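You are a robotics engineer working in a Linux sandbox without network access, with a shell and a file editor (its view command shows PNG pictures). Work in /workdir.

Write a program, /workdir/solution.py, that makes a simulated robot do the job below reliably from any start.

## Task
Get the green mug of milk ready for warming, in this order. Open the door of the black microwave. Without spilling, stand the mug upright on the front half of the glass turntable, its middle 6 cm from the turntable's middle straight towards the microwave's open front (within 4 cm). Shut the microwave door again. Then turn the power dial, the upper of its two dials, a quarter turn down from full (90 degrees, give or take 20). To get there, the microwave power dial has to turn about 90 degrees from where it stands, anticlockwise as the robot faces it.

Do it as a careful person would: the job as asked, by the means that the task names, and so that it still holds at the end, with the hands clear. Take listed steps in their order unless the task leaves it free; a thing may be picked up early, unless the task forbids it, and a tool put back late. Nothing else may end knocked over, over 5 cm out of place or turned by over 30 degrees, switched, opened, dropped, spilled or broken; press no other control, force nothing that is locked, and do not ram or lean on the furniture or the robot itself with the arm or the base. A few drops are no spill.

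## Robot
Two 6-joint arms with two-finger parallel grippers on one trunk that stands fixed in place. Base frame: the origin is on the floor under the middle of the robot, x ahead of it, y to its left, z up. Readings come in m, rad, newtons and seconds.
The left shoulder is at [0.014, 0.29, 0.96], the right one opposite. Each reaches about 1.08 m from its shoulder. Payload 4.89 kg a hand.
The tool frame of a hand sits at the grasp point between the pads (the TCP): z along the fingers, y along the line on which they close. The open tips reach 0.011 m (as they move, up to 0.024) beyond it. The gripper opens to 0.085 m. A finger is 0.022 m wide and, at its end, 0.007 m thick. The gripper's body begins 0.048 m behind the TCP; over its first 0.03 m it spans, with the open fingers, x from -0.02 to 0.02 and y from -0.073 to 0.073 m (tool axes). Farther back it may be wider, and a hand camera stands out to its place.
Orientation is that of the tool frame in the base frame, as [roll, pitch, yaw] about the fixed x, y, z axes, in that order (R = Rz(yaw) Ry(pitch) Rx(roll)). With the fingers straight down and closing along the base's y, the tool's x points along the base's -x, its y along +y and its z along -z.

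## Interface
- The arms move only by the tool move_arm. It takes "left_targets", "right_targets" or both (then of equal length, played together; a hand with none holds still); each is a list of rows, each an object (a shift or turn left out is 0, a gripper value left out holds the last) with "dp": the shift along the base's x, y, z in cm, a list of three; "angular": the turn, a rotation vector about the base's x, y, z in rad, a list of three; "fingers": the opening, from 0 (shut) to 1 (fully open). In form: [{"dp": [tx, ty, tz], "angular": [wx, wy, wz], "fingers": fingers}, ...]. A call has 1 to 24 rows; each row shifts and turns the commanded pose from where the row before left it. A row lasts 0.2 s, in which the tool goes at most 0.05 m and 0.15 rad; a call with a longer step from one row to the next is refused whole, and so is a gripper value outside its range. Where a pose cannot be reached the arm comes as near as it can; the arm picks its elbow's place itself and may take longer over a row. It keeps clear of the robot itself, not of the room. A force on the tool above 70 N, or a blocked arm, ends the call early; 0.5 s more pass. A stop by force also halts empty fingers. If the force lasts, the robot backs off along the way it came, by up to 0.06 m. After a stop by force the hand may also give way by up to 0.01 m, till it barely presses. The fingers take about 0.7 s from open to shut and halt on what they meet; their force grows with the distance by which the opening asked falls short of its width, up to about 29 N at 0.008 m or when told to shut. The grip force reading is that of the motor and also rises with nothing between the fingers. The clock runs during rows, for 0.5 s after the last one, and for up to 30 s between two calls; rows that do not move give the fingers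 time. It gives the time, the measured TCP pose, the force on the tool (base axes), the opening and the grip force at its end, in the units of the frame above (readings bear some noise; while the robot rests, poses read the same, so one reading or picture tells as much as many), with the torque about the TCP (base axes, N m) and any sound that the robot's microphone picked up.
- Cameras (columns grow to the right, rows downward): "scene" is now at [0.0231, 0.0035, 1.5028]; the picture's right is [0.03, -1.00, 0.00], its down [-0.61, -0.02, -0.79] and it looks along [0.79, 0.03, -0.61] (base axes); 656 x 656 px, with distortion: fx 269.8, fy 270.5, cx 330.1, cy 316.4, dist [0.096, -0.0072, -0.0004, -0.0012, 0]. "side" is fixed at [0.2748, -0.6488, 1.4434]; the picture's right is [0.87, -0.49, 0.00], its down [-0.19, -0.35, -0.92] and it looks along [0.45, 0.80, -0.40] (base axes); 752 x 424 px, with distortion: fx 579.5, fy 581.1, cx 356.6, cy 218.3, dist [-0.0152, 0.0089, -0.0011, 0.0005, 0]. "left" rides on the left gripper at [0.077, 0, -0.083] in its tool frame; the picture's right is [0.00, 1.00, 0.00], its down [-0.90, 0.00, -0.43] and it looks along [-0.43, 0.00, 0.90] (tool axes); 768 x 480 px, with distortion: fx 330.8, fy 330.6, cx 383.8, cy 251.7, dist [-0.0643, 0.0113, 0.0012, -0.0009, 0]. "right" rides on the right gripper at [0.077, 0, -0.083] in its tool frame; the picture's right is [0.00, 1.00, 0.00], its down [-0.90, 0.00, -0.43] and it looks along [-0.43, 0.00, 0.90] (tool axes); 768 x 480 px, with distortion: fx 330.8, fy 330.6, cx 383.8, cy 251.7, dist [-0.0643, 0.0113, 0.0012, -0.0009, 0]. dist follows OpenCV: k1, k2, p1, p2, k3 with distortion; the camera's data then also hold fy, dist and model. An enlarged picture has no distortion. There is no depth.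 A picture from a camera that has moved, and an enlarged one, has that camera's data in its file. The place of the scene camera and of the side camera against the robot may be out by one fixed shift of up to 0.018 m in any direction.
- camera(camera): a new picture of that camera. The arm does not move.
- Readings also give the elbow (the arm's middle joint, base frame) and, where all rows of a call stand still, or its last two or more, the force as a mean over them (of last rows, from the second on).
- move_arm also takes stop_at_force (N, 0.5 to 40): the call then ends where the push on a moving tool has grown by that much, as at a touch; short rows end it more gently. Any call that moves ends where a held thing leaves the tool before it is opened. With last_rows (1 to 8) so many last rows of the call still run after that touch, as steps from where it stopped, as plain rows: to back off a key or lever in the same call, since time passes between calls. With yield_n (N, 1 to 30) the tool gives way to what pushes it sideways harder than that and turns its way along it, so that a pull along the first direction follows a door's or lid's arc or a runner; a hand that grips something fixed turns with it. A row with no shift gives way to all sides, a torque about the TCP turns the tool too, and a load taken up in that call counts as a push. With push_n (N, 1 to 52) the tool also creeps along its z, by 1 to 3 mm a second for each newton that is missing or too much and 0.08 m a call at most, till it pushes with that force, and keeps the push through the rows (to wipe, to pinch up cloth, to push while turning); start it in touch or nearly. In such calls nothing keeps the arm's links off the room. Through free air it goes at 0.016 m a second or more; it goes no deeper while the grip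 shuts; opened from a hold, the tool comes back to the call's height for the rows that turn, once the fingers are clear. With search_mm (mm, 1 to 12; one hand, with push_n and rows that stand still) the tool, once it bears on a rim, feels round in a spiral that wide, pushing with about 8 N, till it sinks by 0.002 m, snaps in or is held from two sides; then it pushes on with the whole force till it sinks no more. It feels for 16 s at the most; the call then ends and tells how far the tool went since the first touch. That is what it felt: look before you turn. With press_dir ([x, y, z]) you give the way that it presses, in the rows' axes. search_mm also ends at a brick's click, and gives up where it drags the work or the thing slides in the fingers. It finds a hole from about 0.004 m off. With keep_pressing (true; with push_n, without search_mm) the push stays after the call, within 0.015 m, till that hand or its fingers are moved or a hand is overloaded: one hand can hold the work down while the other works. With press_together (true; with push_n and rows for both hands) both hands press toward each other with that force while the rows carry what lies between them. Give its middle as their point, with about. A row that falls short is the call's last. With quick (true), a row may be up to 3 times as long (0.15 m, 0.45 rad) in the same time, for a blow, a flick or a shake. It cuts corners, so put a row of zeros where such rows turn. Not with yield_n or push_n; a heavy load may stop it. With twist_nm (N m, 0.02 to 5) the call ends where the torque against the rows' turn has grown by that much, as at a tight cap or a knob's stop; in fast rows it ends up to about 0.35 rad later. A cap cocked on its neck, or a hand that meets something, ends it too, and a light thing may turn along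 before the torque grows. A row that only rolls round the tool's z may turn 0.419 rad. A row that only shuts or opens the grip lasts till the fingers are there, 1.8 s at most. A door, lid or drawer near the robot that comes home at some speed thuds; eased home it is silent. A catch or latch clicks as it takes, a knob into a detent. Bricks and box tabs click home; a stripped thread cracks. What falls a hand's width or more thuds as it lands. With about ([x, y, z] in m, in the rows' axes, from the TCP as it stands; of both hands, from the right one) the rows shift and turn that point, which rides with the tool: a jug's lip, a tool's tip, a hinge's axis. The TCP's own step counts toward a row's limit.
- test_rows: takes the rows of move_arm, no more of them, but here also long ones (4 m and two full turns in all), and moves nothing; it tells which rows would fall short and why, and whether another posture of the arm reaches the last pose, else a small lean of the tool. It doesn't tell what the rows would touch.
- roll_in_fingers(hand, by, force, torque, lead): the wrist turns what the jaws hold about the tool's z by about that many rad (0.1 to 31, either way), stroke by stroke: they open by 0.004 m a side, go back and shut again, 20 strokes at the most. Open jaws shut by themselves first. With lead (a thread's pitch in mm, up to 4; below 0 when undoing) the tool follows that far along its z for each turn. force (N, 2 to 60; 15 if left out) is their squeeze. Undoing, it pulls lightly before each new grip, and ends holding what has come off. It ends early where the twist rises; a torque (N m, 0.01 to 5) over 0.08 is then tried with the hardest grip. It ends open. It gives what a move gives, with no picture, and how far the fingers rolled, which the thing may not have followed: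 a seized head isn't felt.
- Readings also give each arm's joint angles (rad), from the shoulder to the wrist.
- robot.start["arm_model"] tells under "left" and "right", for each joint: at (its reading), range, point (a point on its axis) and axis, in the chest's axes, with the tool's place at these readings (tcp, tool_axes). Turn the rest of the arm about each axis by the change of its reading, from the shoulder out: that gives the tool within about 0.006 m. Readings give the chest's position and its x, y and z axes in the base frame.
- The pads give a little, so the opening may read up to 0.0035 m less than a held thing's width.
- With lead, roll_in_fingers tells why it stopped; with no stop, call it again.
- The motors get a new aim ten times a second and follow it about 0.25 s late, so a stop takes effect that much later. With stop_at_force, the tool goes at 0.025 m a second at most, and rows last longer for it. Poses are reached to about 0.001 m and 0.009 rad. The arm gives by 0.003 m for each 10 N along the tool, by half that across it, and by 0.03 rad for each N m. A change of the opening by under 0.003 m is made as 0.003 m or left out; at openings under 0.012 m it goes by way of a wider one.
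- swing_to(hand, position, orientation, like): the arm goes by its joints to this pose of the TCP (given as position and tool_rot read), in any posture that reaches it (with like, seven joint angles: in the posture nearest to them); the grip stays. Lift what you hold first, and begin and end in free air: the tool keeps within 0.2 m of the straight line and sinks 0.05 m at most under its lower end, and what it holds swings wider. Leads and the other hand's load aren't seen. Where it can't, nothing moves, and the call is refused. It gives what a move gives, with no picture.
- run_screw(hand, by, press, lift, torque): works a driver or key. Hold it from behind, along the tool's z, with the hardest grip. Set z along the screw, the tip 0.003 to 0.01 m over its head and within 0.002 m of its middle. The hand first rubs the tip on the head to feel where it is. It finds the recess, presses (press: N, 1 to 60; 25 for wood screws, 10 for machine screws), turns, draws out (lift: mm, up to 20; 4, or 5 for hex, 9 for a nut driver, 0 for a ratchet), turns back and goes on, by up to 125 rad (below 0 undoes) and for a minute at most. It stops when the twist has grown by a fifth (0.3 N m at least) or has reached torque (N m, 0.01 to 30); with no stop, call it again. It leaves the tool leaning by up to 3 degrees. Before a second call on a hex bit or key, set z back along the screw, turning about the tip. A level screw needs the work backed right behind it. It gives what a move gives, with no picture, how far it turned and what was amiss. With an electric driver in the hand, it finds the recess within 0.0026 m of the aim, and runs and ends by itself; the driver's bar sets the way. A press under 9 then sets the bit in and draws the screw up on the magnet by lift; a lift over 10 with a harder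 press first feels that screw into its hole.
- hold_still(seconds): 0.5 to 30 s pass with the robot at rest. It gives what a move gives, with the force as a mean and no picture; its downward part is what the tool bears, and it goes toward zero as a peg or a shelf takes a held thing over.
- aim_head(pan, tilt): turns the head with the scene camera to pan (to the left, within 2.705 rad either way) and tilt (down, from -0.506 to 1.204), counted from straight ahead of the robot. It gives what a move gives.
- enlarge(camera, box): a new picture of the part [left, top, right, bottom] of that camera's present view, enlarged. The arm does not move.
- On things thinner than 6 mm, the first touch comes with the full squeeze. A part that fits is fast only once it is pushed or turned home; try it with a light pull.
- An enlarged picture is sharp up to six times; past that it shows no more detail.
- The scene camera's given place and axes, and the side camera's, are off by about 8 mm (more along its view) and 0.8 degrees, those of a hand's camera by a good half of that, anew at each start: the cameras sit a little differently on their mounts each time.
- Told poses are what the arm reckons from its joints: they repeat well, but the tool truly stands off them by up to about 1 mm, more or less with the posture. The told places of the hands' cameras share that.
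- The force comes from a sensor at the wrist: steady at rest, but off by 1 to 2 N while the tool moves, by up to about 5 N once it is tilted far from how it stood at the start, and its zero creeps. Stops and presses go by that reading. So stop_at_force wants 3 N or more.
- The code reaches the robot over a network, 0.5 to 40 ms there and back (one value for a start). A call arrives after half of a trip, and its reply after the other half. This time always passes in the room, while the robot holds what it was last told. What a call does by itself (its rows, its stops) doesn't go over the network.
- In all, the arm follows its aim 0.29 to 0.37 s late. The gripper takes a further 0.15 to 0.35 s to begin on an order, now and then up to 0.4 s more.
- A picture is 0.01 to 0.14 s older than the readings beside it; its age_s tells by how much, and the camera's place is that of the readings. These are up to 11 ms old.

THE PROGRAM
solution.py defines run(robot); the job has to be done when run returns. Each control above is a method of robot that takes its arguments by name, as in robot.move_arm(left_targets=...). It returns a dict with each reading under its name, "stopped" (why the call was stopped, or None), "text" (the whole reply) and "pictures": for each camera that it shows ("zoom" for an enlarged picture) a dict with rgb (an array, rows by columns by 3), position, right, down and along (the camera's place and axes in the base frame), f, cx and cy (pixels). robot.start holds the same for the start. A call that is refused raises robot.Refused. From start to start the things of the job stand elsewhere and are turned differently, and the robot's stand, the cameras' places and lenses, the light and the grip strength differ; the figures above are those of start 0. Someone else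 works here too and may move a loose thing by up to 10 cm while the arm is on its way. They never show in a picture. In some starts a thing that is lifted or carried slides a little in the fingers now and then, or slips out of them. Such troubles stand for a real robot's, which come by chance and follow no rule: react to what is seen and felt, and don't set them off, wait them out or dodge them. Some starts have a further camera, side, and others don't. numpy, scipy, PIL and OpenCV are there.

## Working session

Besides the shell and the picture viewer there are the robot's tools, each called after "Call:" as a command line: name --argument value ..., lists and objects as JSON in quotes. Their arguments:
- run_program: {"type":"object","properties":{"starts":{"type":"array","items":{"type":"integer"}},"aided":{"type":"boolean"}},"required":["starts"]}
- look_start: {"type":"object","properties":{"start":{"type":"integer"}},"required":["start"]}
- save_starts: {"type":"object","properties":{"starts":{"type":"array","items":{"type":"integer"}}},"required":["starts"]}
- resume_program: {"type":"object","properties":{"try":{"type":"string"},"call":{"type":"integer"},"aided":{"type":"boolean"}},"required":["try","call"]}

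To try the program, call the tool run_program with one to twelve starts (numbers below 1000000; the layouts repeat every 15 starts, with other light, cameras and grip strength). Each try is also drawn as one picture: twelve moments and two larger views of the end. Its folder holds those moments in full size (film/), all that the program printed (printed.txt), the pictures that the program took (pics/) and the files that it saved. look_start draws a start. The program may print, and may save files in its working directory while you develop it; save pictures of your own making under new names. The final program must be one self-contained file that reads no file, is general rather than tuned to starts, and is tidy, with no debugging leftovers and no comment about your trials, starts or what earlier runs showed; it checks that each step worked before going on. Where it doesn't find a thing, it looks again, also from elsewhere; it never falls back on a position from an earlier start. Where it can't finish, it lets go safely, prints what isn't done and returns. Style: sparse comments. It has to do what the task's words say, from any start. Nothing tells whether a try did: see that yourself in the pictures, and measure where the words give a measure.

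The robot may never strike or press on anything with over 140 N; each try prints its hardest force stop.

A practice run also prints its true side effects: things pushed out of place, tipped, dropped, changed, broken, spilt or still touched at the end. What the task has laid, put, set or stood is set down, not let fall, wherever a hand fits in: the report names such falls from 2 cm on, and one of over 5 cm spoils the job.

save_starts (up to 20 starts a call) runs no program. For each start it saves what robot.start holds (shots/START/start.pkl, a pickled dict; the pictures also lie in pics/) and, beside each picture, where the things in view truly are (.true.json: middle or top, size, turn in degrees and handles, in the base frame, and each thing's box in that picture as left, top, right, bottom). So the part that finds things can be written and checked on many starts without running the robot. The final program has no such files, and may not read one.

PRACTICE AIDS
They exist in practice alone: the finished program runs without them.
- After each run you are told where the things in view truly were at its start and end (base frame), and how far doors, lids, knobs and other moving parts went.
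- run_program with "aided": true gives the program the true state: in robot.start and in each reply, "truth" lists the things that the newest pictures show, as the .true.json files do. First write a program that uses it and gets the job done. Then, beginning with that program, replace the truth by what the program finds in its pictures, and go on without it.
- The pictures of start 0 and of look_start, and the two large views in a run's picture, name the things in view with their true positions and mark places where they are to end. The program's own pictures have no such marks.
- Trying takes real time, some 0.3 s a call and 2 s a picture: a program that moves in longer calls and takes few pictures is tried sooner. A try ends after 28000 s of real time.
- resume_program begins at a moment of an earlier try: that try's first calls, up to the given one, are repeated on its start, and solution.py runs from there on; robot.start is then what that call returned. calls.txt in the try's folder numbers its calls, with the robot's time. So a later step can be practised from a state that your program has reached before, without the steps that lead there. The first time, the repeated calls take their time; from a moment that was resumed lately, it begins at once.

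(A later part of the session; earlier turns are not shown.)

Call:
run_program --starts '[3,6,23,25,26,28,29,34,35,36]' --aided true

```text
start 3: the program ran to its end; ended at 26 s after 21 calls; force stops 0; side effects: none; picture: runs/008_start3/film.png
truly, at the start (base frame, m): microwave door middle [0.688, -0.194, 0.991], turned to 0.0 degrees (shut 0.0, open 100.0); mug middle [0.617, 0.269, 0.957], turned 174.0 degrees; microwave power dial middle [0.66, -0.423, 1.044], turned to 180.0 degrees (shut 0.0, open 180.0); microwave timer dial middle [0.66, -0.423, 0.947], turned to 0.0 degrees (shut 0.0, open 300.0)
truly, at the end (base frame, m): microwave door middle [0.688, -0.194, 0.991], turned to 0.0 degrees (shut 0.0, open 100.0); mug middle [0.617, 0.269, 0.957], turned 174.0 degrees; microwave power dial middle [0.66, -0.423, 1.044], turned to 180.0 degrees (shut 0.0, open 180.0); microwave turntable middle [0.854, -0.202, 0.898], turned to 0.0 degrees (shut 0.0, open 90.0); kettle switch middle [0.811, 0.211, 0.948], turned to 0.0 degrees (shut 0.0, open 14.0); microwave timer dial middle [0.66, -0.423, 0.947], turned to 0.0 degrees (shut 0.0, open 300.0)
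truly, parts that move: microwave door turns from 0 (shut) to 100 (open) degrees: 0 at the start, 0 to 0 on the way, 0 at the end; microwave power dial turns from 0 (shut) to 180 (open) degrees: 180 at the start, 180 to 180 on the way, 180 at the end; microwave timer dial turns from 0 (shut) to 300 (open) degrees: 0 at the start, 0 to 0 on the way, 0 at the end; microwave turntable turns from 0 (shut) to 90 (open) degrees: 0 at the start, 0 to 0 on the way, 0 at the end; kettle switch turns from 0 (shut) to 14 (open) degrees: 0 at the start, 0 to 0 on the way, 0 at the end

start 6: the program ran to its end; ended at 26 s after 21 calls; force stops 0; side effects: none; picture: runs/008_start6/film.png
truly, at the start (base frame, m): microwave door middle [0.888, 0.006, 0.991], turned to 0.0 degrees (shut 0.0, open 100.0); mug middle [0.846, 0.379, 0.957], turned 18.0 degrees; microwave power dial middle [0.86, -0.223, 1.044], turned to 180.0 degrees (shut 0.0, open 180.0); microwave timer dial middle [0.86, -0.223, 0.947], turned to 0.0 degrees (shut 0.0, open 300.0)
truly, at the end (base frame, m): microwave door middle [0.888, 0.006, 0.991], turned to 0.0 degrees (shut 0.0, open 100.0); mug middle [0.846, 0.379, 0.957], turned 18.0 degrees; microwave power dial middle [0.86, -0.223, 1.044], turned to 180.0 degrees (shut 0.0, open 180.0); microwave turntable middle [1.054, -0.002, 0.898], turned to 0.0 degrees (shut 0.0, open 90.0); kettle switch middle [1.011, 0.411, 0.948], turned to 0.0 degrees (shut 0.0, open 14.0); microwave timer dial middle [0.86, -0.223, 0.947], turned to 0.0 degrees (shut 0.0, open 300.0)
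truly, parts that move: microwave door turns from 0 (shut) to 100 (open) degrees: 0 at the start, 0 to 0 on the way, 0 at the end; microwave power dial turns from 0 (shut) to 180 (open) degrees: 180 at the start, 180 to 180 on the way, 180 at the end; microwave timer dial turns from 0 (shut) to 300 (open) degrees: 0 at the start, 0 to 0 on the way, 0 at the end; microwave turntable turns from 0 (shut) to 90 (open) degrees: 0 at the start, 0 to 0 on the way, 0 at the end; kettle switch turns from 0 (shut) to 14 (open) degrees: 0 at the start, 0 to 0 on the way, 0 at the end

start 23: the program ran to its end; ended at 27 s after 21 calls; force stops 0; side effects: none; picture: runs/008_start23/film.png
truly, at the start (base frame, m): microwave door middle [0.838, -0.044, 0.991], turned to 0.0 degrees (shut 0.0, open 100.0); mug middle [0.808, 0.359, 0.957], turned 4.0 degrees; microwave power dial middle [0.81, -0.273, 1.044], turned to 180.0 degrees (shut 0.0, open 180.0); microwave timer dial middle [0.81, -0.273, 0.947], turned to 0.0 degrees (shut 0.0, open 300.0)
truly, at the end (base frame, m): microwave door middle [0.838, -0.044, 0.991], turned to 0.0 degrees (shut 0.0, open 100.0); mug middle [0.808, 0.359, 0.957], turned 4.0 degrees; microwave power dial middle [0.81, -0.273, 1.044], turned to 180.0 degrees (shut 0.0, open 180.0); microwave turntable middle [1.004, -0.052, 0.898], turned to 0.0 degrees (shut 0.0, open 90.0); kettle switch middle [0.961, 0.361, 0.948], turned to 0.0 degrees (shut 0.0, open 14.0); microwave timer dial middle [0.81, -0.273, 0.947], turned to 0.0 degrees (shut 0.0, open 300.0)
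truly, parts that move: microwave door turns from 0 (shut) to 100 (open) degrees: 0 at the start, 0 to 0 on the way, 0 at the end; microwave power dial turns from 0 (shut) to 180 (open) degrees: 180 at the start, 180 to 180 on the way, 180 at the end; microwave timer dial turns from 0 (shut) to 300 (open) degrees: 0 at the start, 0 to 0 on the way, 0 at the end; microwave turntable turns from 0 (shut) to 90 (open) degrees: 0 at the start, 0 to 0 on the way, 0 at the end; kettle switch turns from 0 (shut) to 14 (open) degrees: 0 at the start, 0 to 0 on the way, 0 at the end

start 25: the program ran to its end; ended at 27 s after 21 calls; force stops 0; side effects: none; picture: runs/008_start25/film.png
truly, at the start (base frame, m): microwave door middle [0.788, 0.006, 0.991], turned to 0.0 degrees (shut 0.0, open 100.0); mug middle [0.8, 0.408, 0.957], turned 178.0 degrees; microwave power dial middle [0.761, -0.223, 1.044], turned to 180.0 degrees (shut 0.0, open 180.0); microwave timer dial middle [0.761, -0.223, 0.947], turned to 0.0 degrees (shut 0.0, open 300.0)
truly, at the end (base frame, m): microwave door middle [0.788, 0.006, 0.991], turned to 0.0 degrees (shut 0.0, open 100.0); mug middle [0.8, 0.408, 0.957], turned 178.0 degrees; microwave power dial middle [0.761, -0.223, 1.044], turned to 180.0 degrees (shut 0.0, open 180.0); microwave turntable middle [0.954, -0.002, 0.898], turned to 0.0 degrees (shut 0.0, open 90.0); microwave timer dial middle [0.761, -0.223, 0.947], turned to 0.0 degrees (shut 0.0, open 300.0); kettle switch middle [0.911, 0.411, 0.948], turned to 0.0 degrees (shut 0.0, open 14.0)
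truly, parts that move: microwave door turns from 0 (shut) to 100 (open) degrees: 0 at the start, 0 to 0 on the way, 0 at the end; microwave power dial turns from 0 (shut) to 180 (open) degrees: 180 at the start, 180 to 180 on the way, 180 at the end; microwave timer dial turns from 0 (shut) to 300 (open) degrees: 0 at the start, 0 to 0 on the way, 0 at the end; microwave turntable turns from 0 (shut) to 90 (open) degrees: 0 at the start, 0 to 0 on the way, 0 at the end; kettle switch turns from 0 (shut) to 14 (open) degrees: 0 at the start, 0 to 0 on the way, 0 at the end

start 26: the program ran to its end; ended at 27 s after 21 calls; force stops 0; side effects: none; picture: runs/008_start26/film.png
truly, at the start (base frame, m): microwave door middle [0.688, 0.006, 0.991], turned to 0.0 degrees (shut 0.0, open 100.0); mug middle [0.673, 0.414, 0.957], turned -167.0 degrees; microwave power dial middle [0.66, -0.223, 1.044], turned to 180.0 degrees (shut 0.0, open 180.0); microwave timer dial middle [0.66, -0.223, 0.947], turned to 0.0 degrees (shut 0.0, open 300.0); kettle switch middle [0.811, 0.411, 0.948], turned to 0.0 degrees (shut 0.0, open 14.0)
truly, at the end (base frame, m): microwave door middle [0.688, 0.006, 0.991], turned to 0.0 degrees (shut 0.0, open 100.0); mug middle [0.673, 0.414, 0.957], turned -167.0 degrees; microwave power dial middle [0.66, -0.223, 1.044], turned to 180.0 degrees (shut 0.0, open 180.0); microwave turntable middle [0.854, -0.002, 0.898], turned to 0.0 degrees (shut 0.0, open 90.0); microwave timer dial middle [0.66, -0.223, 0.947], turned to 0.0 degrees (shut 0.0, open 300.0); kettle switch middle [0.811, 0.411, 0.948], turned to 0.0 degrees (shut 0.0, open 14.0)
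truly, parts that move: microwave door turns from 0 (shut) to 100 (open) degrees: 0 at the start, 0 to 0 on the way, 0 at the end; microwave power dial turns from 0 (shut) to 180 (open) degrees: 180 at the start, 180 to 180 on the way, 180 at the end; microwave timer dial turns from 0 (shut) to 300 (open) degrees: 0 at the start, 0 to 0 on the way, 0 at the end; kettle switch turns from 0 (shut) to 14 (open) degrees: 0 at the start, 0 to 0 on the way, 0 at the end; microwave turntable turns from 0 (shut) to 90 (open) degrees: 0 at the start, 0 to 0 on the way, 0 at the end

start 28: the program ran to its end; ended at 27 s after 21 calls; force stops 0; side effects: none; picture: runs/008_start28/film.png
truly, at the start (base frame, m): microwave door middle [0.838, -0.044, 0.991], turned to 0.0 degrees (shut 0.0, open 100.0); mug middle [0.864, 0.34, 0.957], turned -11.0 degrees; microwave power dial middle [0.81, -0.273, 1.044], turned to 180.0 degrees (shut 0.0, open 180.0); microwave timer dial middle [0.81, -0.273, 0.947], turned to 0.0 degrees (shut 0.0, open 300.0)
truly, at the end (base frame, m): microwave door middle [0.838, -0.044, 0.991], turned to 0.0 degrees (shut 0.0, open 100.0); mug middle [0.864, 0.34, 0.957], turned -11.0 degrees; microwave plate top [1.004, -0.052, 0.902], turned -90.0 degrees; microwave power dial middle [0.81, -0.273, 1.044], turned to 180.0 degrees (shut 0.0, open 180.0); microwave turntable middle [1.004, -0.052, 0.898], turned to 0.0 degrees (shut 0.0, open 90.0); kettle switch middle [0.961, 0.361, 0.948], turned to 0.0 degrees (shut 0.0, open 14.0); microwave timer dial middle [0.81, -0.273, 0.947], turned to 0.0 degrees (shut 0.0, open 300.0)
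truly, parts that move: microwave door turns from 0 (shut) to 100 (open) degrees: 0 at the start, 0 to 0 on the way, 0 at the end; microwave power dial turns from 0 (shut) to 180 (open) degrees: 180 at the start, 180 to 180 on the way, 180 at the end; microwave timer dial turns from 0 (shut) to 300 (open) degrees: 0 at the start, 0 to 0 on the way, 0 at the end; microwave turntable turns from 0 (shut) to 90 (open) degrees: 0 at the start, 0 to 0 on the way, 0 at the end; kettle switch turns from 0 (shut) to 14 (open) degrees: 0 at the start, 0 to 0 on the way, 0 at the end

start 29: the program ran to its end; ended at 27 s after 21 calls; force stops 0; side effects: none; picture: runs/008_start29/film.png
truly, at the start (base frame, m): microwave door middle [0.788, 0.006, 0.991], turned to 0.0 degrees (shut 0.0, open 100.0); mug middle [0.772, 0.423, 0.957], turned 82.0 degrees; microwave plate top [0.954, -0.002, 0.902], turned -90.0 degrees; microwave power dial middle [0.76, -0.223, 1.044], turned to 180.0 degrees (shut 0.0, open 180.0); microwave timer dial middle [0.76, -0.223, 0.947], turned to 0.0 degrees (shut 0.0, open 300.0)
truly, at the end (base frame, m): microwave door middle [0.788, 0.006, 0.991], turned to 0.0 degrees (shut 0.0, open 100.0); mug middle [0.772, 0.423, 0.957], turned 82.0 degrees; microwave power dial middle [0.76, -0.223, 1.044], turned to 180.0 degrees (shut 0.0, open 180.0); microwave turntable middle [0.954, -0.002, 0.898], turned to 0.0 degrees (shut 0.0, open 90.0); kettle switch middle [0.911, 0.411, 0.948], turned to 0.0 degrees (shut 0.0, open 14.0); microwave timer dial middle [0.76, -0.223, 0.947], turned to 0.0 degrees (shut 0.0, open 300.0)
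truly, parts that move: microwave door turns from 0 (shut) to 100 (open) degrees: 0 at the start, 0 to 0 on the way, 0 at the end; microwave power dial turns from 0 (shut) to 180 (open) degrees: 180 at the start, 180 to 180 on the way, 180 at the end; microwave timer dial turns from 0 (shut) to 300 (open) degrees: 0 at the start, 0 to 0 on the way, 0 at the end; microwave turntable turns from 0 (shut) to 90 (open) degrees: 0 at the start, 0 to 0 on the way, 0 at the end; kettle switch turns from 0 (shut) to 14 (open) degrees: 0 at the start, 0 to 0 on the way, 0 at the end

start 34: the program ran to its end; ended at 27 s after 21 calls; force stops 0; side effects: none; picture: runs/008_start34/film.png
truly, at the start (base frame, m): microwave door middle [0.838, -0.044, 0.991], turned to 0.0 degrees (shut 0.0, open 100.0); mug middle [0.771, 0.374, 0.957], turned -11.0 degrees; microwave plate top [1.004, -0.052, 0.902], turned -90.0 degrees; microwave power dial middle [0.81, -0.273, 1.044], turned to 180.0 degrees (shut 0.0, open 180.0); microwave timer dial middle [0.81, -0.273, 0.947], turned to 0.0 degrees (shut 0.0, open 300.0)
truly, at the end (base frame, m): microwave door middle [0.838, -0.044, 0.991], turned to 0.0 degrees (shut 0.0, open 100.0); mug middle [0.771, 0.374, 0.957], turned -11.0 degrees; microwave power dial middle [0.81, -0.273, 1.044], turned to 180.0 degrees (shut 0.0, open 180.0); microwave turntable middle [1.004, -0.052, 0.898], turned to 0.0 degrees (shut 0.0, open 90.0); kettle switch middle [0.961, 0.361, 0.948], turned to 0.0 degrees (shut 0.0, open 14.0); microwave timer dial middle [0.81, -0.273, 0.947], turned to 0.0 degrees (shut 0.0, open 300.0)
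truly, parts that move: microwave door turns from 0 (shut) to 100 (open) degrees: 0 at the start, 0 to 0 on the way, 0 at the end; microwave power dial turns from 0 (shut) to 180 (open) degrees: 180 at the start, 180 to 180 on the way, 180 at the end; microwave timer dial turns from 0 (shut) to 300 (open) degrees: 0 at the start, 0 to 0 on the way, 0 at the end; microwave turntable turns from 0 (shut) to 90 (open) degrees: 0 at the start, 0 to 0 on the way, 0 at the end; kettle switch turns from 0 (shut) to 14 (open) degrees: 0 at the start, 0 to 0 on the way, 0 at the end

start 35: the program ran to its end; ended at 26 s after 21 calls; force stops 0; side effects: none; picture: runs/008_start35/film.png
truly, at the start (base frame, m): microwave door middle [0.838, -0.044, 0.991], turned to 0.0 degrees (shut 0.0, open 100.0); mug middle [0.792, 0.253, 0.957], turned -88.0 degrees; microwave power dial middle [0.81, -0.273, 1.044], turned to 180.0 degrees (shut 0.0, open 180.0); microwave timer dial middle [0.81, -0.273, 0.947], turned to 0.0 degrees (shut 0.0, open 300.0)
truly, at the end (base frame, m): microwave door middle [0.838, -0.044, 0.991], turned to 0.0 degrees (shut 0.0, open 100.0); mug middle [0.792, 0.253, 0.957], turned -88.0 degrees; microwave power dial middle [0.81, -0.273, 1.044], turned to 180.0 degrees (shut 0.0, open 180.0); microwave turntable middle [1.004, -0.052, 0.898], turned to 0.0 degrees (shut 0.0, open 90.0); microwave timer dial middle [0.81, -0.273, 0.947], turned to 0.0 degrees (shut 0.0, open 300.0); kettle switch middle [0.961, 0.361, 0.948], turned to 0.0 degrees (shut 0.0, open 14.0)
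truly, parts that move: microwave door turns from 0 (shut) to 100 (open) degrees: 0 at the start, 0 to 0 on the way, 0 at the end; microwave power dial turns from 0 (shut) to 180 (open) degrees: 180 at the start, 180 to 180 on the way, 180 at the end; microwave timer dial turns from 0 (shut) to 300 (open) degrees: 0 at the start, 0 to 0 on the way, 0 at the end; microwave turntable turns from 0 (shut) to 90 (open) degrees: 0 at the start, 0 to 0 on the way, 0 at the end; kettle switch turns from 0 (shut) to 14 (open) degrees: 0 at the start, 0 to 0 on the way, 0 at the end

start 36: the program ran to its end; ended at 27 s after 21 calls; force stops 0; side effects: none; picture: runs/008_start36/film.png
truly, at the start (base frame, m): microwave door middle [0.888, 0.006, 0.991], turned to 0.0 degrees (shut 0.0, open 100.0); mug middle [0.846, 0.379, 0.957], turned 18.0 degrees; microwave plate top [1.054, -0.002, 0.902], turned -90.0 degrees; microwave power dial middle [0.86, -0.223, 1.044], turned to 180.0 degrees (shut 0.0, open 180.0)
truly, at the end (base frame, m): microwave door middle [0.888, 0.006, 0.991], turned to 0.0 degrees (shut 0.0, open 100.0); mug middle [0.846, 0.379, 0.957], turned 18.0 degrees; microwave power dial middle [0.86, -0.223, 1.044], turned to 180.0 degrees (shut 0.0, open 180.0); microwave turntable middle [1.054, -0.002, 0.898], turned to 0.0 degrees (shut 0.0, open 90.0); kettle switch middle [1.011, 0.411, 0.948], turned to 0.0 degrees (shut 0.0, open 14.0); microwave timer dial middle [0.86, -0.223, 0.947], turned to 0.0 degrees (shut 0.0, open 300.0)
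truly, parts that move: microwave door turns from 0 (shut) to 100 (open) degrees: 0 at the start, 0 to 0 on the way, 0 at the end; microwave power dial turns from 0 (shut) to 180 (open) degrees: 180 at the start, 180 to 180 on the way, 180 at the end; microwave timer dial turns from 0 (shut) to 300 (open) degrees: 0 at the start, 0 to 0 on the way, 0 at the end; microwave turntable turns from 0 (shut) to 90 (open) degrees: 0 at the start, 0 to 0 on the way, 0 at the end; kettle switch turns from 0 (shut) to 14 (open) degrees: 0 at the start, 0 to 0 on the way, 0 at the end
```

```bash
cd /workdir/dev; ls; cat mk.sh; cat p0_head.py p1_vision.py
```

```text
cam0.py
dbg.py
e1.py
e2.py
e3.py
lib0.py
mk.sh
mont.py
old_corner.py
p0_head.py
p1_vision.py
p2_arm.py
p3_job.py
summ.py
tv.py
tw.py
#!/bin/bash
cd /workdir/dev; cat p0_head.py p1_vision.py p2_arm.py p3_job.py "$@" > ../solution.py; python3 -m py_compile ../solution.py && wc -l ../solution.py; rm -rf ../__pycache__
"""Stand the mug of milk in the microwave, shut the door and turn the power dial down.

The left hand brings the mug to the counter's corner with its handle turned away, and the right
hand takes it there from the side. The left hand works the door; the right one sets the mug on
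the turntable and then turns the dial. Things are found by fitting their outlines to the pictures.
"""
import itertools

import cv2
import numpy as np
from scipy import ndimage
from scipy.optimize import least_squares
from scipy.spatial.transform import Rotation

rad = np.radians
X, Y, Z = np.eye(3)

MUG_RADIUS, MUG_HEIGHT, MUG_LIP = 0.039, 0.095, 0.0374

# The microwave's own frame: origin at the foot of the door's hinge, x inward, y to the left.
OVEN_SIZE, OVEN_FEET = np.array([0.36, -0.455, 0.26]), 0.008
BAR, BAR_RADIUS, BAR_LENGTH = np.array([-0.038, -0.317, 0.133]), 0.006, 0.16
POWER_DIAL, TIMER_DIAL = np.array([-0.0185, -0.4015, 0.186]), np.array([-0.0185, -0.4015, 0.089])
DIAL_RADIUS, RIB_HEIGHT = 0.019, 0.011
PLATE, PLATE_RADIUS, PLATE_LIP = np.array([0.18, -0.18, 0.044]), 0.134, 0.004
CEILING = 0.232

# Places of the work in that frame. The lane runs along the front, just clear of bar and dials.
LANE = -0.135
LOOKOUT, GATE, ASIDE = (-0.13, -0.36, 0.162), (-0.15, -0.12, 0.172), (-0.13, -0.46, 0.13)
HANDOVER, APPROACH = (-0.111, 0.13), rad(30)
REST = (-0.088, -0.445)
BAR_GRIP = BAR + [-0.002, 0.001, 0.031]
# The mug's axis goes a little farther forward than 6 cm, since its handle points to the back.
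PLATE_OFFSET = 0.069

PAD_TIP, PAD_HALF, OPENING, HAND_TOP = 0.0115, 0.0097, 0.085, 0.114
HAND_CORNERS = np.array([[0.105, 0.03, -0.083], [0.105, -0.03, -0.083], [0, 0.075, -0.06], [0, -0.075, -0.06]])
LEFT_SHOULDER, STANDBY = np.array([0.014, 0.29, 0.96]), np.array([0.42, 0.5, 1.25])
GAZES = [(0.1, 0.6), (0.5, 0.6), (-0.3, 0.6)]

TOP_GRIP, SIDE_GRIP, DIAL_OPENING = 0.027, 0.046, 0.62
LIFT, MAX_SLIDE, MAX_LEAN = 0.019, 0.012, rad(7)
LOW = LIFT - OVEN_FEET
BRISK, GENTLE, CREEP, TOUCH = 0.18, 0.09, 0.024, 0.005
ROW_TIME, ROW_TURN, MAX_ROWS = 0.2, 0.12, 24
GIVE = 1.2e-4


class Trouble(Exception):
    """A step did not work."""


def require(condition, complaint):
    if not condition:
        raise Trouble(complaint)


def unit(v):
    return v / np.maximum(np.linalg.norm(v, axis=-1, keepdims=True), 1e-12)


def wrap(angle):
    return (angle + np.pi) % (2 * np.pi) - np.pi


def turn(axis, angle=1.0):
    return Rotation.from_rotvec(np.multiply(axis, angle)).as_matrix()


def heading(angle):
    return np.stack([np.cos(angle), np.sin(angle), np.zeros_like(angle)], axis=-1)


def bearing(v):
    return np.arctan2(v[1], v[0])


def grid(*axes):
    return np.stack(np.meshgrid(*axes, indexing="ij"), axis=-1)


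def placed(pose, points):
    """Points of a thing that stands at pose (x, y, z, yaw), in the base frame."""
    return pose[:3] + np.asarray(points) @ turn(Z, pose[3]).T


class View:
    """A picture with its camera. Hidden are the convex bodies, given by their corners."""

    def __init__(self, picture, shift=0.0, roll=0.0, hidden=(), cast=None):
        self.origin = np.array(picture["position"]) + shift
        self.axes = turn(Z, -roll) @ np.array([picture["right"], picture["down"], picture["along"]])
        self.focal = np.array([picture["f"], picture.get("fy", picture["f"])])
        self.centre = np.array([picture["cx"], picture["cy"]])
        self.dist = np.array(picture.get("dist", np.zeros(5)), float)
        rgb = cv2.GaussianBlur(np.asarray(picture["rgb"], np.float32), (0, 0), 0.9)
        grey = rgb.mean(axis=2)
        self.light = np.sqrt(grey / np.percentile(grey, 80))
        lit = rgb[grey >= np.median(grey)]
        self.cast = np.median(lit / lit.mean(axis=1, keepdims=True), axis=0) if cast is None else cast
        red, green, blue = (rgb / self.cast).transpose(2, 0, 1)
        excess = green - np.maximum(red, 0.8 * blue)
        self.green = np.maximum(excess / (0.3 * cv2.blur(grey, (41, 41)) + 6), -0.1)
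        self.warm = 2 * (red - blue) / (red + 20)
        self.clear = np.ones(grey.shape, np.float32)
        for corners in hidden:
            outline = cv2.convexHull(self.project(corners).astype(np.int32))
            cv2.fillConvexPoly(self.clear, outline, 0.0)

    def project(self, points):
        local = (points - self.origin) @ self.axes.T
        depth = np.maximum(local[..., 2], 1e-3)
        x, y = np.clip(local[..., 0] / depth, -9, 9), np.clip(local[..., 1] / depth, -9, 9)
        k1, k2, p1, p2, k3 = self.dist
        r2 = np.minimum(x * x + y * y, 3.5)
        gain = 1 + r2 * (k1 + r2 * (k2 + r2 * k3))
        u = x * gain + 2 * p1 * x * y + p2 * (r2 + 2 * x * x)
        v = y * gain + 2 * p2 * x * y + p1 * (r2 + 2 * y * y)
        return np.stack([u, v], axis=-1) * self.focal + self.centre

    def ray(self, pixel):
        point = ((np.array(pixel, float) - self.centre) / self.focal).reshape(1, 1, 2)
        return unit(np.append(cv2.undistortPoints(point, np.eye(3), self.dist), 1) @ self.axes)

    def read(self, channel, pixels):
        return ndimage.map_coordinates(getattr(self, channel), [pixels[..., 1], pixels[..., 0]], order=1)

    def box(self, point, radius):
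        middle = self.project(point)
        half = np.abs(self.project(point + radius * self.axes[:2]) - middle).max()
        size = np.array(self.clear.shape[::-1])
        half = min(half, size.min() / 2 - 1)
        middle = np.clip(middle, half, size - half - 1)
        return [int(v) for v in (*(middle - half), *(middle + half))]


# An outline is an array of samples: a point, its tangent, and the side where the channel is higher.
def line(start, end, side, count):
    points = np.linspace(start, end, 2 * count + 1)[1::2]
    return np.stack(np.broadcast_arrays(points, unit(np.subtract(end, start)), side), axis=1)


def arc(centre, radius, angles, outward=1, first=X, second=Y):
    cos, sin = np.cos(angles)[:, None], np.sin(angles)[:, None]
    radial = cos * first + sin * second
    return np.stack([centre + radius * radial, cos * second - sin * first, outward * radial], axis=1)


def moved(parts, position, rotation):
    outline = np.concatenate(parts) @ rotation.T
    outline[:, 0] += position
    return outline


def normals(view, outline):
    pixels = view.project(outline[:, 0])
    along, side = (view.project(outline[:, 0] + 1e-4 * outline[:, k]) - pixels for k in (1, 2))
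    across = unit(along[:, ::-1] * [1, -1])
    return pixels, across * np.sign(np.sum(across * side, axis=1, keepdims=True))


def best_shift(view, channel, outline, shifts, margin):
    """The shift of the outline that gives the best contrast across it."""
    _, across = normals(view, outline)
    points = outline[:, 0] + shifts.reshape(-1, 1, 3)
    pixels = view.project(points)
    step = across * margin * view.focal[0] / np.linalg.norm(points - view.origin, axis=-1, keepdims=True)
    contrast = view.read(channel, pixels + step) - view.read(channel, pixels - step)
    contrast *= view.read("clear", pixels + step) * view.read("clear", pixels - step)
    return shifts.reshape(-1, 3)[np.clip(contrast, -0.4, 0.4).mean(axis=1).argmax()]


def find_edges(view, channel, outline, span):
    """For each sample: its normal, the edge found along it, whether there is one, and if it shows."""
    pixels, across = normals(view, outline)
    steps = np.arange(-span - 1.5, span + 1.6, 0.5)
    probes = pixels[:, None] + steps[:, None] * across[:, None]
    values = view.read(channel, probes)
    clear = view.read("clear", probes) > 0.99
    slope = (values[:, 4:] - values[:, :-4]) * clear[:, 4:] * clear[:, :-4] / 2
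    steps = steps[2:-2]
    rows = np.arange(len(pixels))
    peak = (slope * np.exp(-0.5 * (steps / span) ** 2))[:, 1:-1].argmax(axis=1) + 1
    before, top, after = (slope[rows, peak + k] for k in (-1, 0, 1))
    offset = steps[peak] + np.clip(0.25 * (after - before) / np.maximum(2 * top - before - after, 1e-6), -1, 1)
    shown = view.read("clear", pixels) > 0.99
    return across, pixels + offset[:, None] * across, shown & (top > 0.022), shown


def fit(views, channel, model, guess, spread, spans):
    """Fit model(state, eye, settled) to the views. Gives the state and the share of it that matches."""
    guess = state = np.array(guess, float)
    for span in spans:
        settled = state
        found = [find_edges(view, channel, model(state, view.origin, settled), span) for view in views]

        def misses(trial):
            return np.concatenate([
                np.sum((view.project(model(trial, view.origin, settled)[:, 0]) - edge) * across, axis=1)[good]
                for view, (across, edge, good, _) in zip(views, found)])

        state = least_squares(lambda trial: np.append(misses(trial), (trial - guess) / spread), state,
                              loss="cauchy", f_scale=max(0.7, span / 4), x_scale=spread, max_nfev=12).x
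    shown = sum(entry[3].sum() for entry in found)
    return state, np.sum(np.abs(misses(state)) < 2) / max(shown, 25)


def finger_bodies(gap, position, rotation):
    """Corners of boxes round the fingers, their links and the palm."""
    half = gap / 2
    tip = PAD_TIP + 0.002 + 0.013 * np.sqrt(max(0.0, 1 - (gap / OPENING) ** 2))
    boxes = [((-0.02, 0.02), (-0.07, 0.07), (-0.06, -0.04))]
    for sign in (-1, 1):
        boxes.append(((-0.013, 0.013), (sign * (half - 0.001), sign * (half + 0.018)), (-0.04, tip)))
        boxes.append(((-0.02, 0.02), (sign * (half - 0.008), sign * 0.08), (-0.06, tip - 0.036)))
    return [position + np.array(list(itertools.product(*box))) @ rotation.T for box in boxes]


def camera_error(picture, position, rotation):
    """How a hand's camera is shifted (in tool axes) and rolled on its mount, judged by the open fingers."""
    parts = []
    for sign in (-1, 1):
        y = sign * OPENING / 2
        parts += [line([PAD_HALF, y + sign * 0.001, PAD_TIP], [PAD_HALF, y + sign * 0.006, PAD_TIP], Z, 8),
                  line([0.008, y, PAD_TIP], [-0.008, y, PAD_TIP], Z, 12),
                  line([-PAD_HALF, y, 0.007], [-PAD_HALF, y, -0.02], -X, 12)]
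    view = View(picture)

    def model(error, *_):
        unroll = turn(view.axes[2], -error[3])
        return moved(parts, view.origin + unroll @ (position - view.origin - rotation @ error[:3]), unroll @ rotation)

    steps = np.arange(-0.018, 0.0181, 0.0015)
    shift = best_shift(view, "light", model(np.zeros(4)), grid(steps, steps, steps), 0.0012)
    return fit([view], "light", model, np.append(-shift @ rotation, 0), np.full(4, 0.01), (9, 6, 3))


def bar_outline(middle, eye):
    across, half = unit(np.cross(Z, eye - middle)), BAR_LENGTH / 2 * Z
    return np.concatenate([line(middle + BAR_RADIUS * side - half, middle + BAR_RADIUS * side + half, -side, 20)
                           for side in (across, -across)])


def oven_outline(pose, eye, settled):
    eye = (eye - settled[:3]) @ turn(Z, settled[3])
    middle, half = OVEN_SIZE / 2, np.abs(OVEN_SIZE) / 2
    parts = []
    for one, other in itertools.combinations([X, Y, Z, -X, -Y, -Z], 2):
        facing = [(eye - middle - half * face) @ face > 0 for face in (one, other)]
        if one @ other == 0 and facing[0] != facing[1]:
            centre, reach = middle + half * (one + other), half * np.cross(one, other)
            parts.append(line(centre - reach, centre + reach, one + other, int(np.linalg.norm(reach) / 0.007)))
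    parts.append(bar_outline(BAR, eye))
    for dial in (POWER_DIAL, TIMER_DIAL):
        parts.append(arc(dial, DIAL_RADIUS, rad(np.arange(15, 360, 30)), -1, Y, Z))
    return moved(parts, pose[:3], turn(Z, pose[3]))


def fit_oven(views, guess, spans):
    return fit(views, "light", oven_outline, guess, np.array([0.05, 0.05, 0.05, 0.1]), spans)


def spot_oven(view):
    """Search the room ahead of the robot for the microwave."""
    centre = np.array([0.8, 0.15, 0.85, 0.0])
    shifts = grid(np.arange(-0.3, 0.31, 0.03), np.arange(-0.45, 0.46, 0.02), np.arange(-0.14, 0.15, 0.02))
    shift = best_shift(view, "light", oven_outline(centre, view.origin, centre)[::2], shifts, 0.018)
    return fit_oven([view], centre + np.append(shift, 0), (10, 6, 3))


def mug_outline(rim, eye, settled):
    """The borders of the mug's green glaze, given the middle of its rim."""
    towards = eye - settled
    facing, distance = bearing(towards), np.hypot(*towards[:2])
    wide = np.arccos(min(1.0, MUG_RADIUS / max(distance, 1e-6)))
    from_above = towards[2] > 0.9 * distance
    lip = np.pi if from_above else wide + 0.2
    parts = [arc(rim, MUG_LIP, facing + np.linspace(-lip, lip, 40))]
    if from_above:
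        parts.append(arc(rim - 0.002 * Z, MUG_RADIUS, facing + np.linspace(wide, 2 * np.pi - wide, 24), -1))
    if wide > 0.5:
        for radial in heading(facing + np.array([-wide, wide])):
            top = rim + MUG_RADIUS * radial
            parts.append(line(top, top - 0.85 * MUG_HEIGHT * Z, -radial, 14))
        foot = facing + 0.8 * np.linspace(-wide, wide, 10)
        parts.append(arc(rim + (0.006 - MUG_HEIGHT) * Z, MUG_RADIUS - 0.001, foot, -1))
    return np.concatenate(parts)


def fit_mug(view, rim, radius=0.0):
    """The middle of the standing mug's rim, sought within the radius round a guess."""
    if radius:
        steps = np.arange(-radius, radius, 0.004)
        rim = rim + best_shift(view, "green", mug_outline(rim, view.origin, rim), grid(steps, steps, [0.0]), 0.003)
    return fit([view], "green", mug_outline, rim, np.full(3, 0.03), (14, 8, 4, 3))


def fit_held_mug(view, position):
    """The rim's middle of the mug between level fingers, its lean, and the match."""
    angles = bearing(view.origin - position) + rad(np.linspace(-95, 95, 50))

    def model(state, *_):
        return moved([arc(state[2] * Z, MUG_LIP, angles)], position + [*state[:2], 0], turn([*state[3:], 0]))

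    guess = np.zeros(5)
    guess[:3] = best_shift(view, "green", model(guess), np.arange(-0.015, 0.064, 0.001)[:, None] * Z, 0.0015)
    state, match = fit([view], "green", model, guess, np.array([0.003, 0.002, 0.03, 0.06, 0.06]), (24, 14, 8, 4))
    rim = position + [*state[:2], 0] + state[2] * turn([*state[3:], 0])[:, 2]
    return rim, np.hypot(*state[3:]), match


def green_spots(view):
    """Where the rim would be for each green patch that is seen from the side, largest first."""
    labels, count = ndimage.label(ndimage.binary_fill_holes(view.green * view.clear > 0.45))
    depth = ndimage.distance_transform_edt(labels)
    spots = []
    for label in range(1, count + 1):
        patch = depth * (labels == label)
        if patch.max() >= 3.5:
            pixel = np.array(ndimage.center_of_mass(patch > 0.8 * patch.max())[::-1])
            ray = view.ray(pixel)
            distance = 0.93 * MUG_RADIUS / np.linalg.norm(view.ray(pixel + [patch.max(), 0]) - ray)
            wall = view.origin + (distance - MUG_RADIUS) * ray
            spots.append((patch.max(), wall + MUG_RADIUS * unit(ray * [1, 1, 0]) + MUG_HEIGHT / 2 * Z))
    return [rim for _, rim in sorted(spots, key=lambda spot: -spot[0])]


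def handle_bearing(view, rim):
    """The way that the mug's handle points: that whose drawing covers the green beside the body."""
    ring = (MUG_RADIUS + 0.003) * heading(rad(np.arange(0, 360, 10)))
    body = view.project(rim + np.concatenate([ring, ring - MUG_HEIGHT * Z]))
    gain = np.where(view.green > 0.3, 1, -0.7).astype(np.float32) * view.clear
    cv2.fillConvexPoly(gain, cv2.convexHull(body.astype(np.int32)), 0.0)
    bow = rad(np.linspace(-90, 90, 13))[:, None]
    width = max(1, round(0.01 * view.focal[0] / np.linalg.norm(rim - view.origin)))
    angles, scores = rad(np.arange(0, 360, 4)), []
    for angle in angles:
        curve = rim + (MUG_RADIUS + 0.033 * np.cos(bow)) * heading(angle) + (0.03 * np.sin(bow) - 0.043) * Z
        drawing = cv2.polylines(np.zeros(gain.shape, np.uint8), [view.project(curve).astype(np.int32)], False, 1, width)
        scores.append(gain[drawing > 0].sum())
    return wrap(angles[ndimage.gaussian_filter1d(np.array(scores), 2, mode="wrap").argmax()])


def counter_corner(views, foot, yaw):
    """The front right corner of the top under the mug: up to there two views of its grain agree."""
    xs, ys = np.arange(0.04, -0.42, -0.0015), np.arange(0.1, -0.46, -0.0015)
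    points = placed(np.append(foot, yaw), grid(xs, ys, [0.0])[:, :, 0])
    agreement, usable = 1.0, True
    for view in views:
        pixels = view.project(points)
        # The mixed derivative answers to grain but not to edges and joints that run with the room.
        agreement = agreement * np.sign(ndimage.gaussian_filter(view.read("light", pixels), 1.5, order=(1, 1)))
        usable = usable & (view.read("clear", pixels) > 0.99) & (view.read("green", pixels) < 0.3)
    gain = (agreement - 0.25) * ndimage.minimum_filter(usable, 9)
    front, side = np.unravel_index(gain.cumsum(axis=0).cumsum(axis=1).argmax(), gain.shape)
    return points[front, side], gain[max(front - 60, 0):front + 1, max(side - 60, 0):side + 1].sum() / 3600


def fit_plate(view, oven, spans):
    """The middle of the turntable's top."""
    top = placed(oven, PLATE)

    def model(middle, *_):
        return arc(np.append(middle, top[2] + PLATE_LIP), PLATE_RADIUS, rad(np.arange(0, 360, 5)))

    middle, match = fit([view], "warm", model, top[:2], np.full(2, 0.02), spans)
    return np.append(middle, top[2]), match


def fit_dial(view, oven):
    """The middle of the power dial's face."""
    def model(middle, *_):
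        return arc(middle, DIAL_RADIUS, rad(np.arange(0, 360, 8)), -1, heading(oven[3] + np.pi / 2), Z)

    return fit([view], "light", model, placed(oven, POWER_DIAL), np.array([0.001, 0.01, 0.01]), (12, 6, 3))


def rib_angle(view, face, yaw):
    """How far the dial's rib lies anticlockwise from upright, modulo half a turn."""
    steps = np.linspace(0.02, -0.02, 101)
    local = grid([-RIB_HEIGHT], steps, steps)[0]
    patch = view.read("light", view.project(face + local @ turn(Z, yaw).T))
    right, down = np.gradient(patch)
    inner = np.hypot(local[..., 1], local[..., 2]) < 0.011
    return -np.angle(np.sum((right + 1j * down)[inner] ** 2)) / 2


def door_pose(oven, angle):
    return oven - [0, 0, 0, angle]


def fit_door(view, oven, angles):
    """By which of these angles the door stands open, judged by its bar."""
    def model(state, eye, _=None):
        return bar_outline(placed(door_pose(oven, state[0]), BAR), eye)

    outline = model([np.median(angles)], view.origin)
    shifts = np.array([placed(door_pose(oven, angle), BAR) for angle in angles]) - outline[:, 0].mean(axis=0)
    shift = best_shift(view, "light", outline, shifts, 0.004)
    guess = angles[np.linalg.norm(shifts - shift, axis=1).argmin()]
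    state, match = fit([view], "light", model, [guess], np.array([0.05]), (6, 3))
    return state[0], match
```

```bash
cd /workdir/dev; cat p2_arm.py
```

```text
def level(yaw, pitch=0.0, roll=0.0):
    """The fingers point along a heading and pitch down from it; unrolled, the camera is on top."""
    return turn(Z, yaw) @ turn(Y, pitch) @ np.array([Z, -Y, X]) @ turn(Z, roll)


def downward(yaw=0.0, lean=0.0):
    return level(yaw, np.pi / 2 - lean, np.pi)


def row(shift, twist):
    return {"dp": (100 * shift).tolist(), "angular": twist.tolist()}


def rows_through(poses):
    return [row(p1 - p0, Rotation.from_matrix(r1 @ r0.T).as_rotvec()) for (p0, r0), (p1, r1) in zip(poses, poses[1:])]


class Arm:
    def __init__(self, robot, side):
        self.robot, self.side = robot, side
        self.camera_error = self.cast = None
        self.note(robot.start)

    def note(self, reply):
        self.position, angles, self.force, self.gap = (
            np.array(reply[f"{self.side}_{name}"]) for name in ("position", "tool_rot", "contact_force", "finger_gap"))
        self.rotation = Rotation.from_euler("xyz", angles).as_matrix()
        return reply

    def send(self, rows, **options):
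        return self.note(self.robot.move_arm(**{f"{self.side}_targets": rows}, **options))

    def reaches(self, poses):
        rows = rows_through([(self.position, self.rotation), *poses])
        return "every row is in reach" in self.robot.test_rows(**{f"{self.side}_targets": rows})["text"]

    def glide(self, position, rotation=None, speed=BRISK, **options):
        """Go straight to a pose, easing in and out. Tells whether the hand got there unstopped."""
        start, shift = self.position, position - self.position
        twist = np.zeros(3) if rotation is None else Rotation.from_matrix(rotation @ self.rotation.T).as_rotvec()
        length = max(np.linalg.norm(shift) / (ROW_TIME * speed), np.linalg.norm(twist) / ROW_TURN, 1)
        calls = int(np.ceil(length / (MAX_ROWS - 2)))
        ramp = np.minimum(np.arange(np.ceil(length / calls) + 2) + 1, 3)
        ramp = np.minimum(ramp, ramp[::-1])
        rows = [row(share * shift, share * twist) for share in ramp / ramp.sum() / calls]
        for call in range(1, calls + 1):
            if self.send(rows, **options)["stopped"]:
                return False
            require(np.linalg.norm(start + shift * call / calls - self.position) < 0.008,
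                    f"the {self.side} hand fell short of its place")
        return True

    def move(self, position, rotation=None, speed=BRISK):
        require(self.glide(position, rotation, speed), f"the {self.side} hand was stopped on its way")

    def creep(self, position, rotation=None):
        require(self.glide(position, rotation, CREEP, stop_at_force=6), f"the {self.side} hand touched something")

    def back_off(self, distance):
        self.move(self.position - distance * self.rotation[:, 2], speed=GENTLE)

    def swing(self, position, orientation, joints):
        self.note(self.robot.swing_to(hand=self.side, position=position, orientation=orientation, like=joints))
        require(np.linalg.norm(position - self.position) < 0.01, f"the {self.side} arm did not change its posture")

    def open(self, share=1.0):
        for _ in range(3):
            self.send([{"fingers": share}, {}, {}])
            if abs(self.gap - share * OPENING) < 0.003:
                return
        raise Trouble(f"the {self.side} hand did not open")

    def holds(self, radius):
        return abs(self.gap - 2 * radius) < 0.005

    def grip(self, radius):
        self.send([{"fingers": 0.0}, {}, {}, {}])
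        require(self.holds(radius), f"the {self.side} hand missed its grip")

    def set_down(self):
        """Lower the load until something bears it, then open the hand."""
        self.send([{}, {}])
        carried, lowest = self.force[2], self.position - (LIFT + 0.02) * Z
        for _ in range(4):
            self.glide(lowest, speed=TOUCH, stop_at_force=4)
            self.send([{"dp": [0, 0, -0.1]}, {}, {}])
            if self.force[2] - carried > 2.5 or not self.holds(MUG_RADIUS):
                return self.open()
        raise Trouble("nothing bears the mug here")

    def picture(self):
        return self.robot.camera(camera=self.side)["pictures"][self.side]

    def look(self, masked=True):
        hidden = finger_bodies(self.gap, self.position, self.rotation) if masked else ()
        return View(self.picture(), self.rotation @ self.camera_error[:3], self.camera_error[3], hidden, self.cast)

    def calibrate(self, position):
        """Measure the camera's seat and colour cast with the open fingers against the floor."""
        for pitch in rad([125, 140, 110]):
            self.move(position, level(0.0, pitch, np.pi))
            picture = self.picture()
            error, match = camera_error(picture, self.position, self.rotation)
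            if match > 0.65:
                self.camera_error, self.cast = error, View(picture).cast
                return
        raise Trouble(f"the {self.side} camera does not show the fingers")
```

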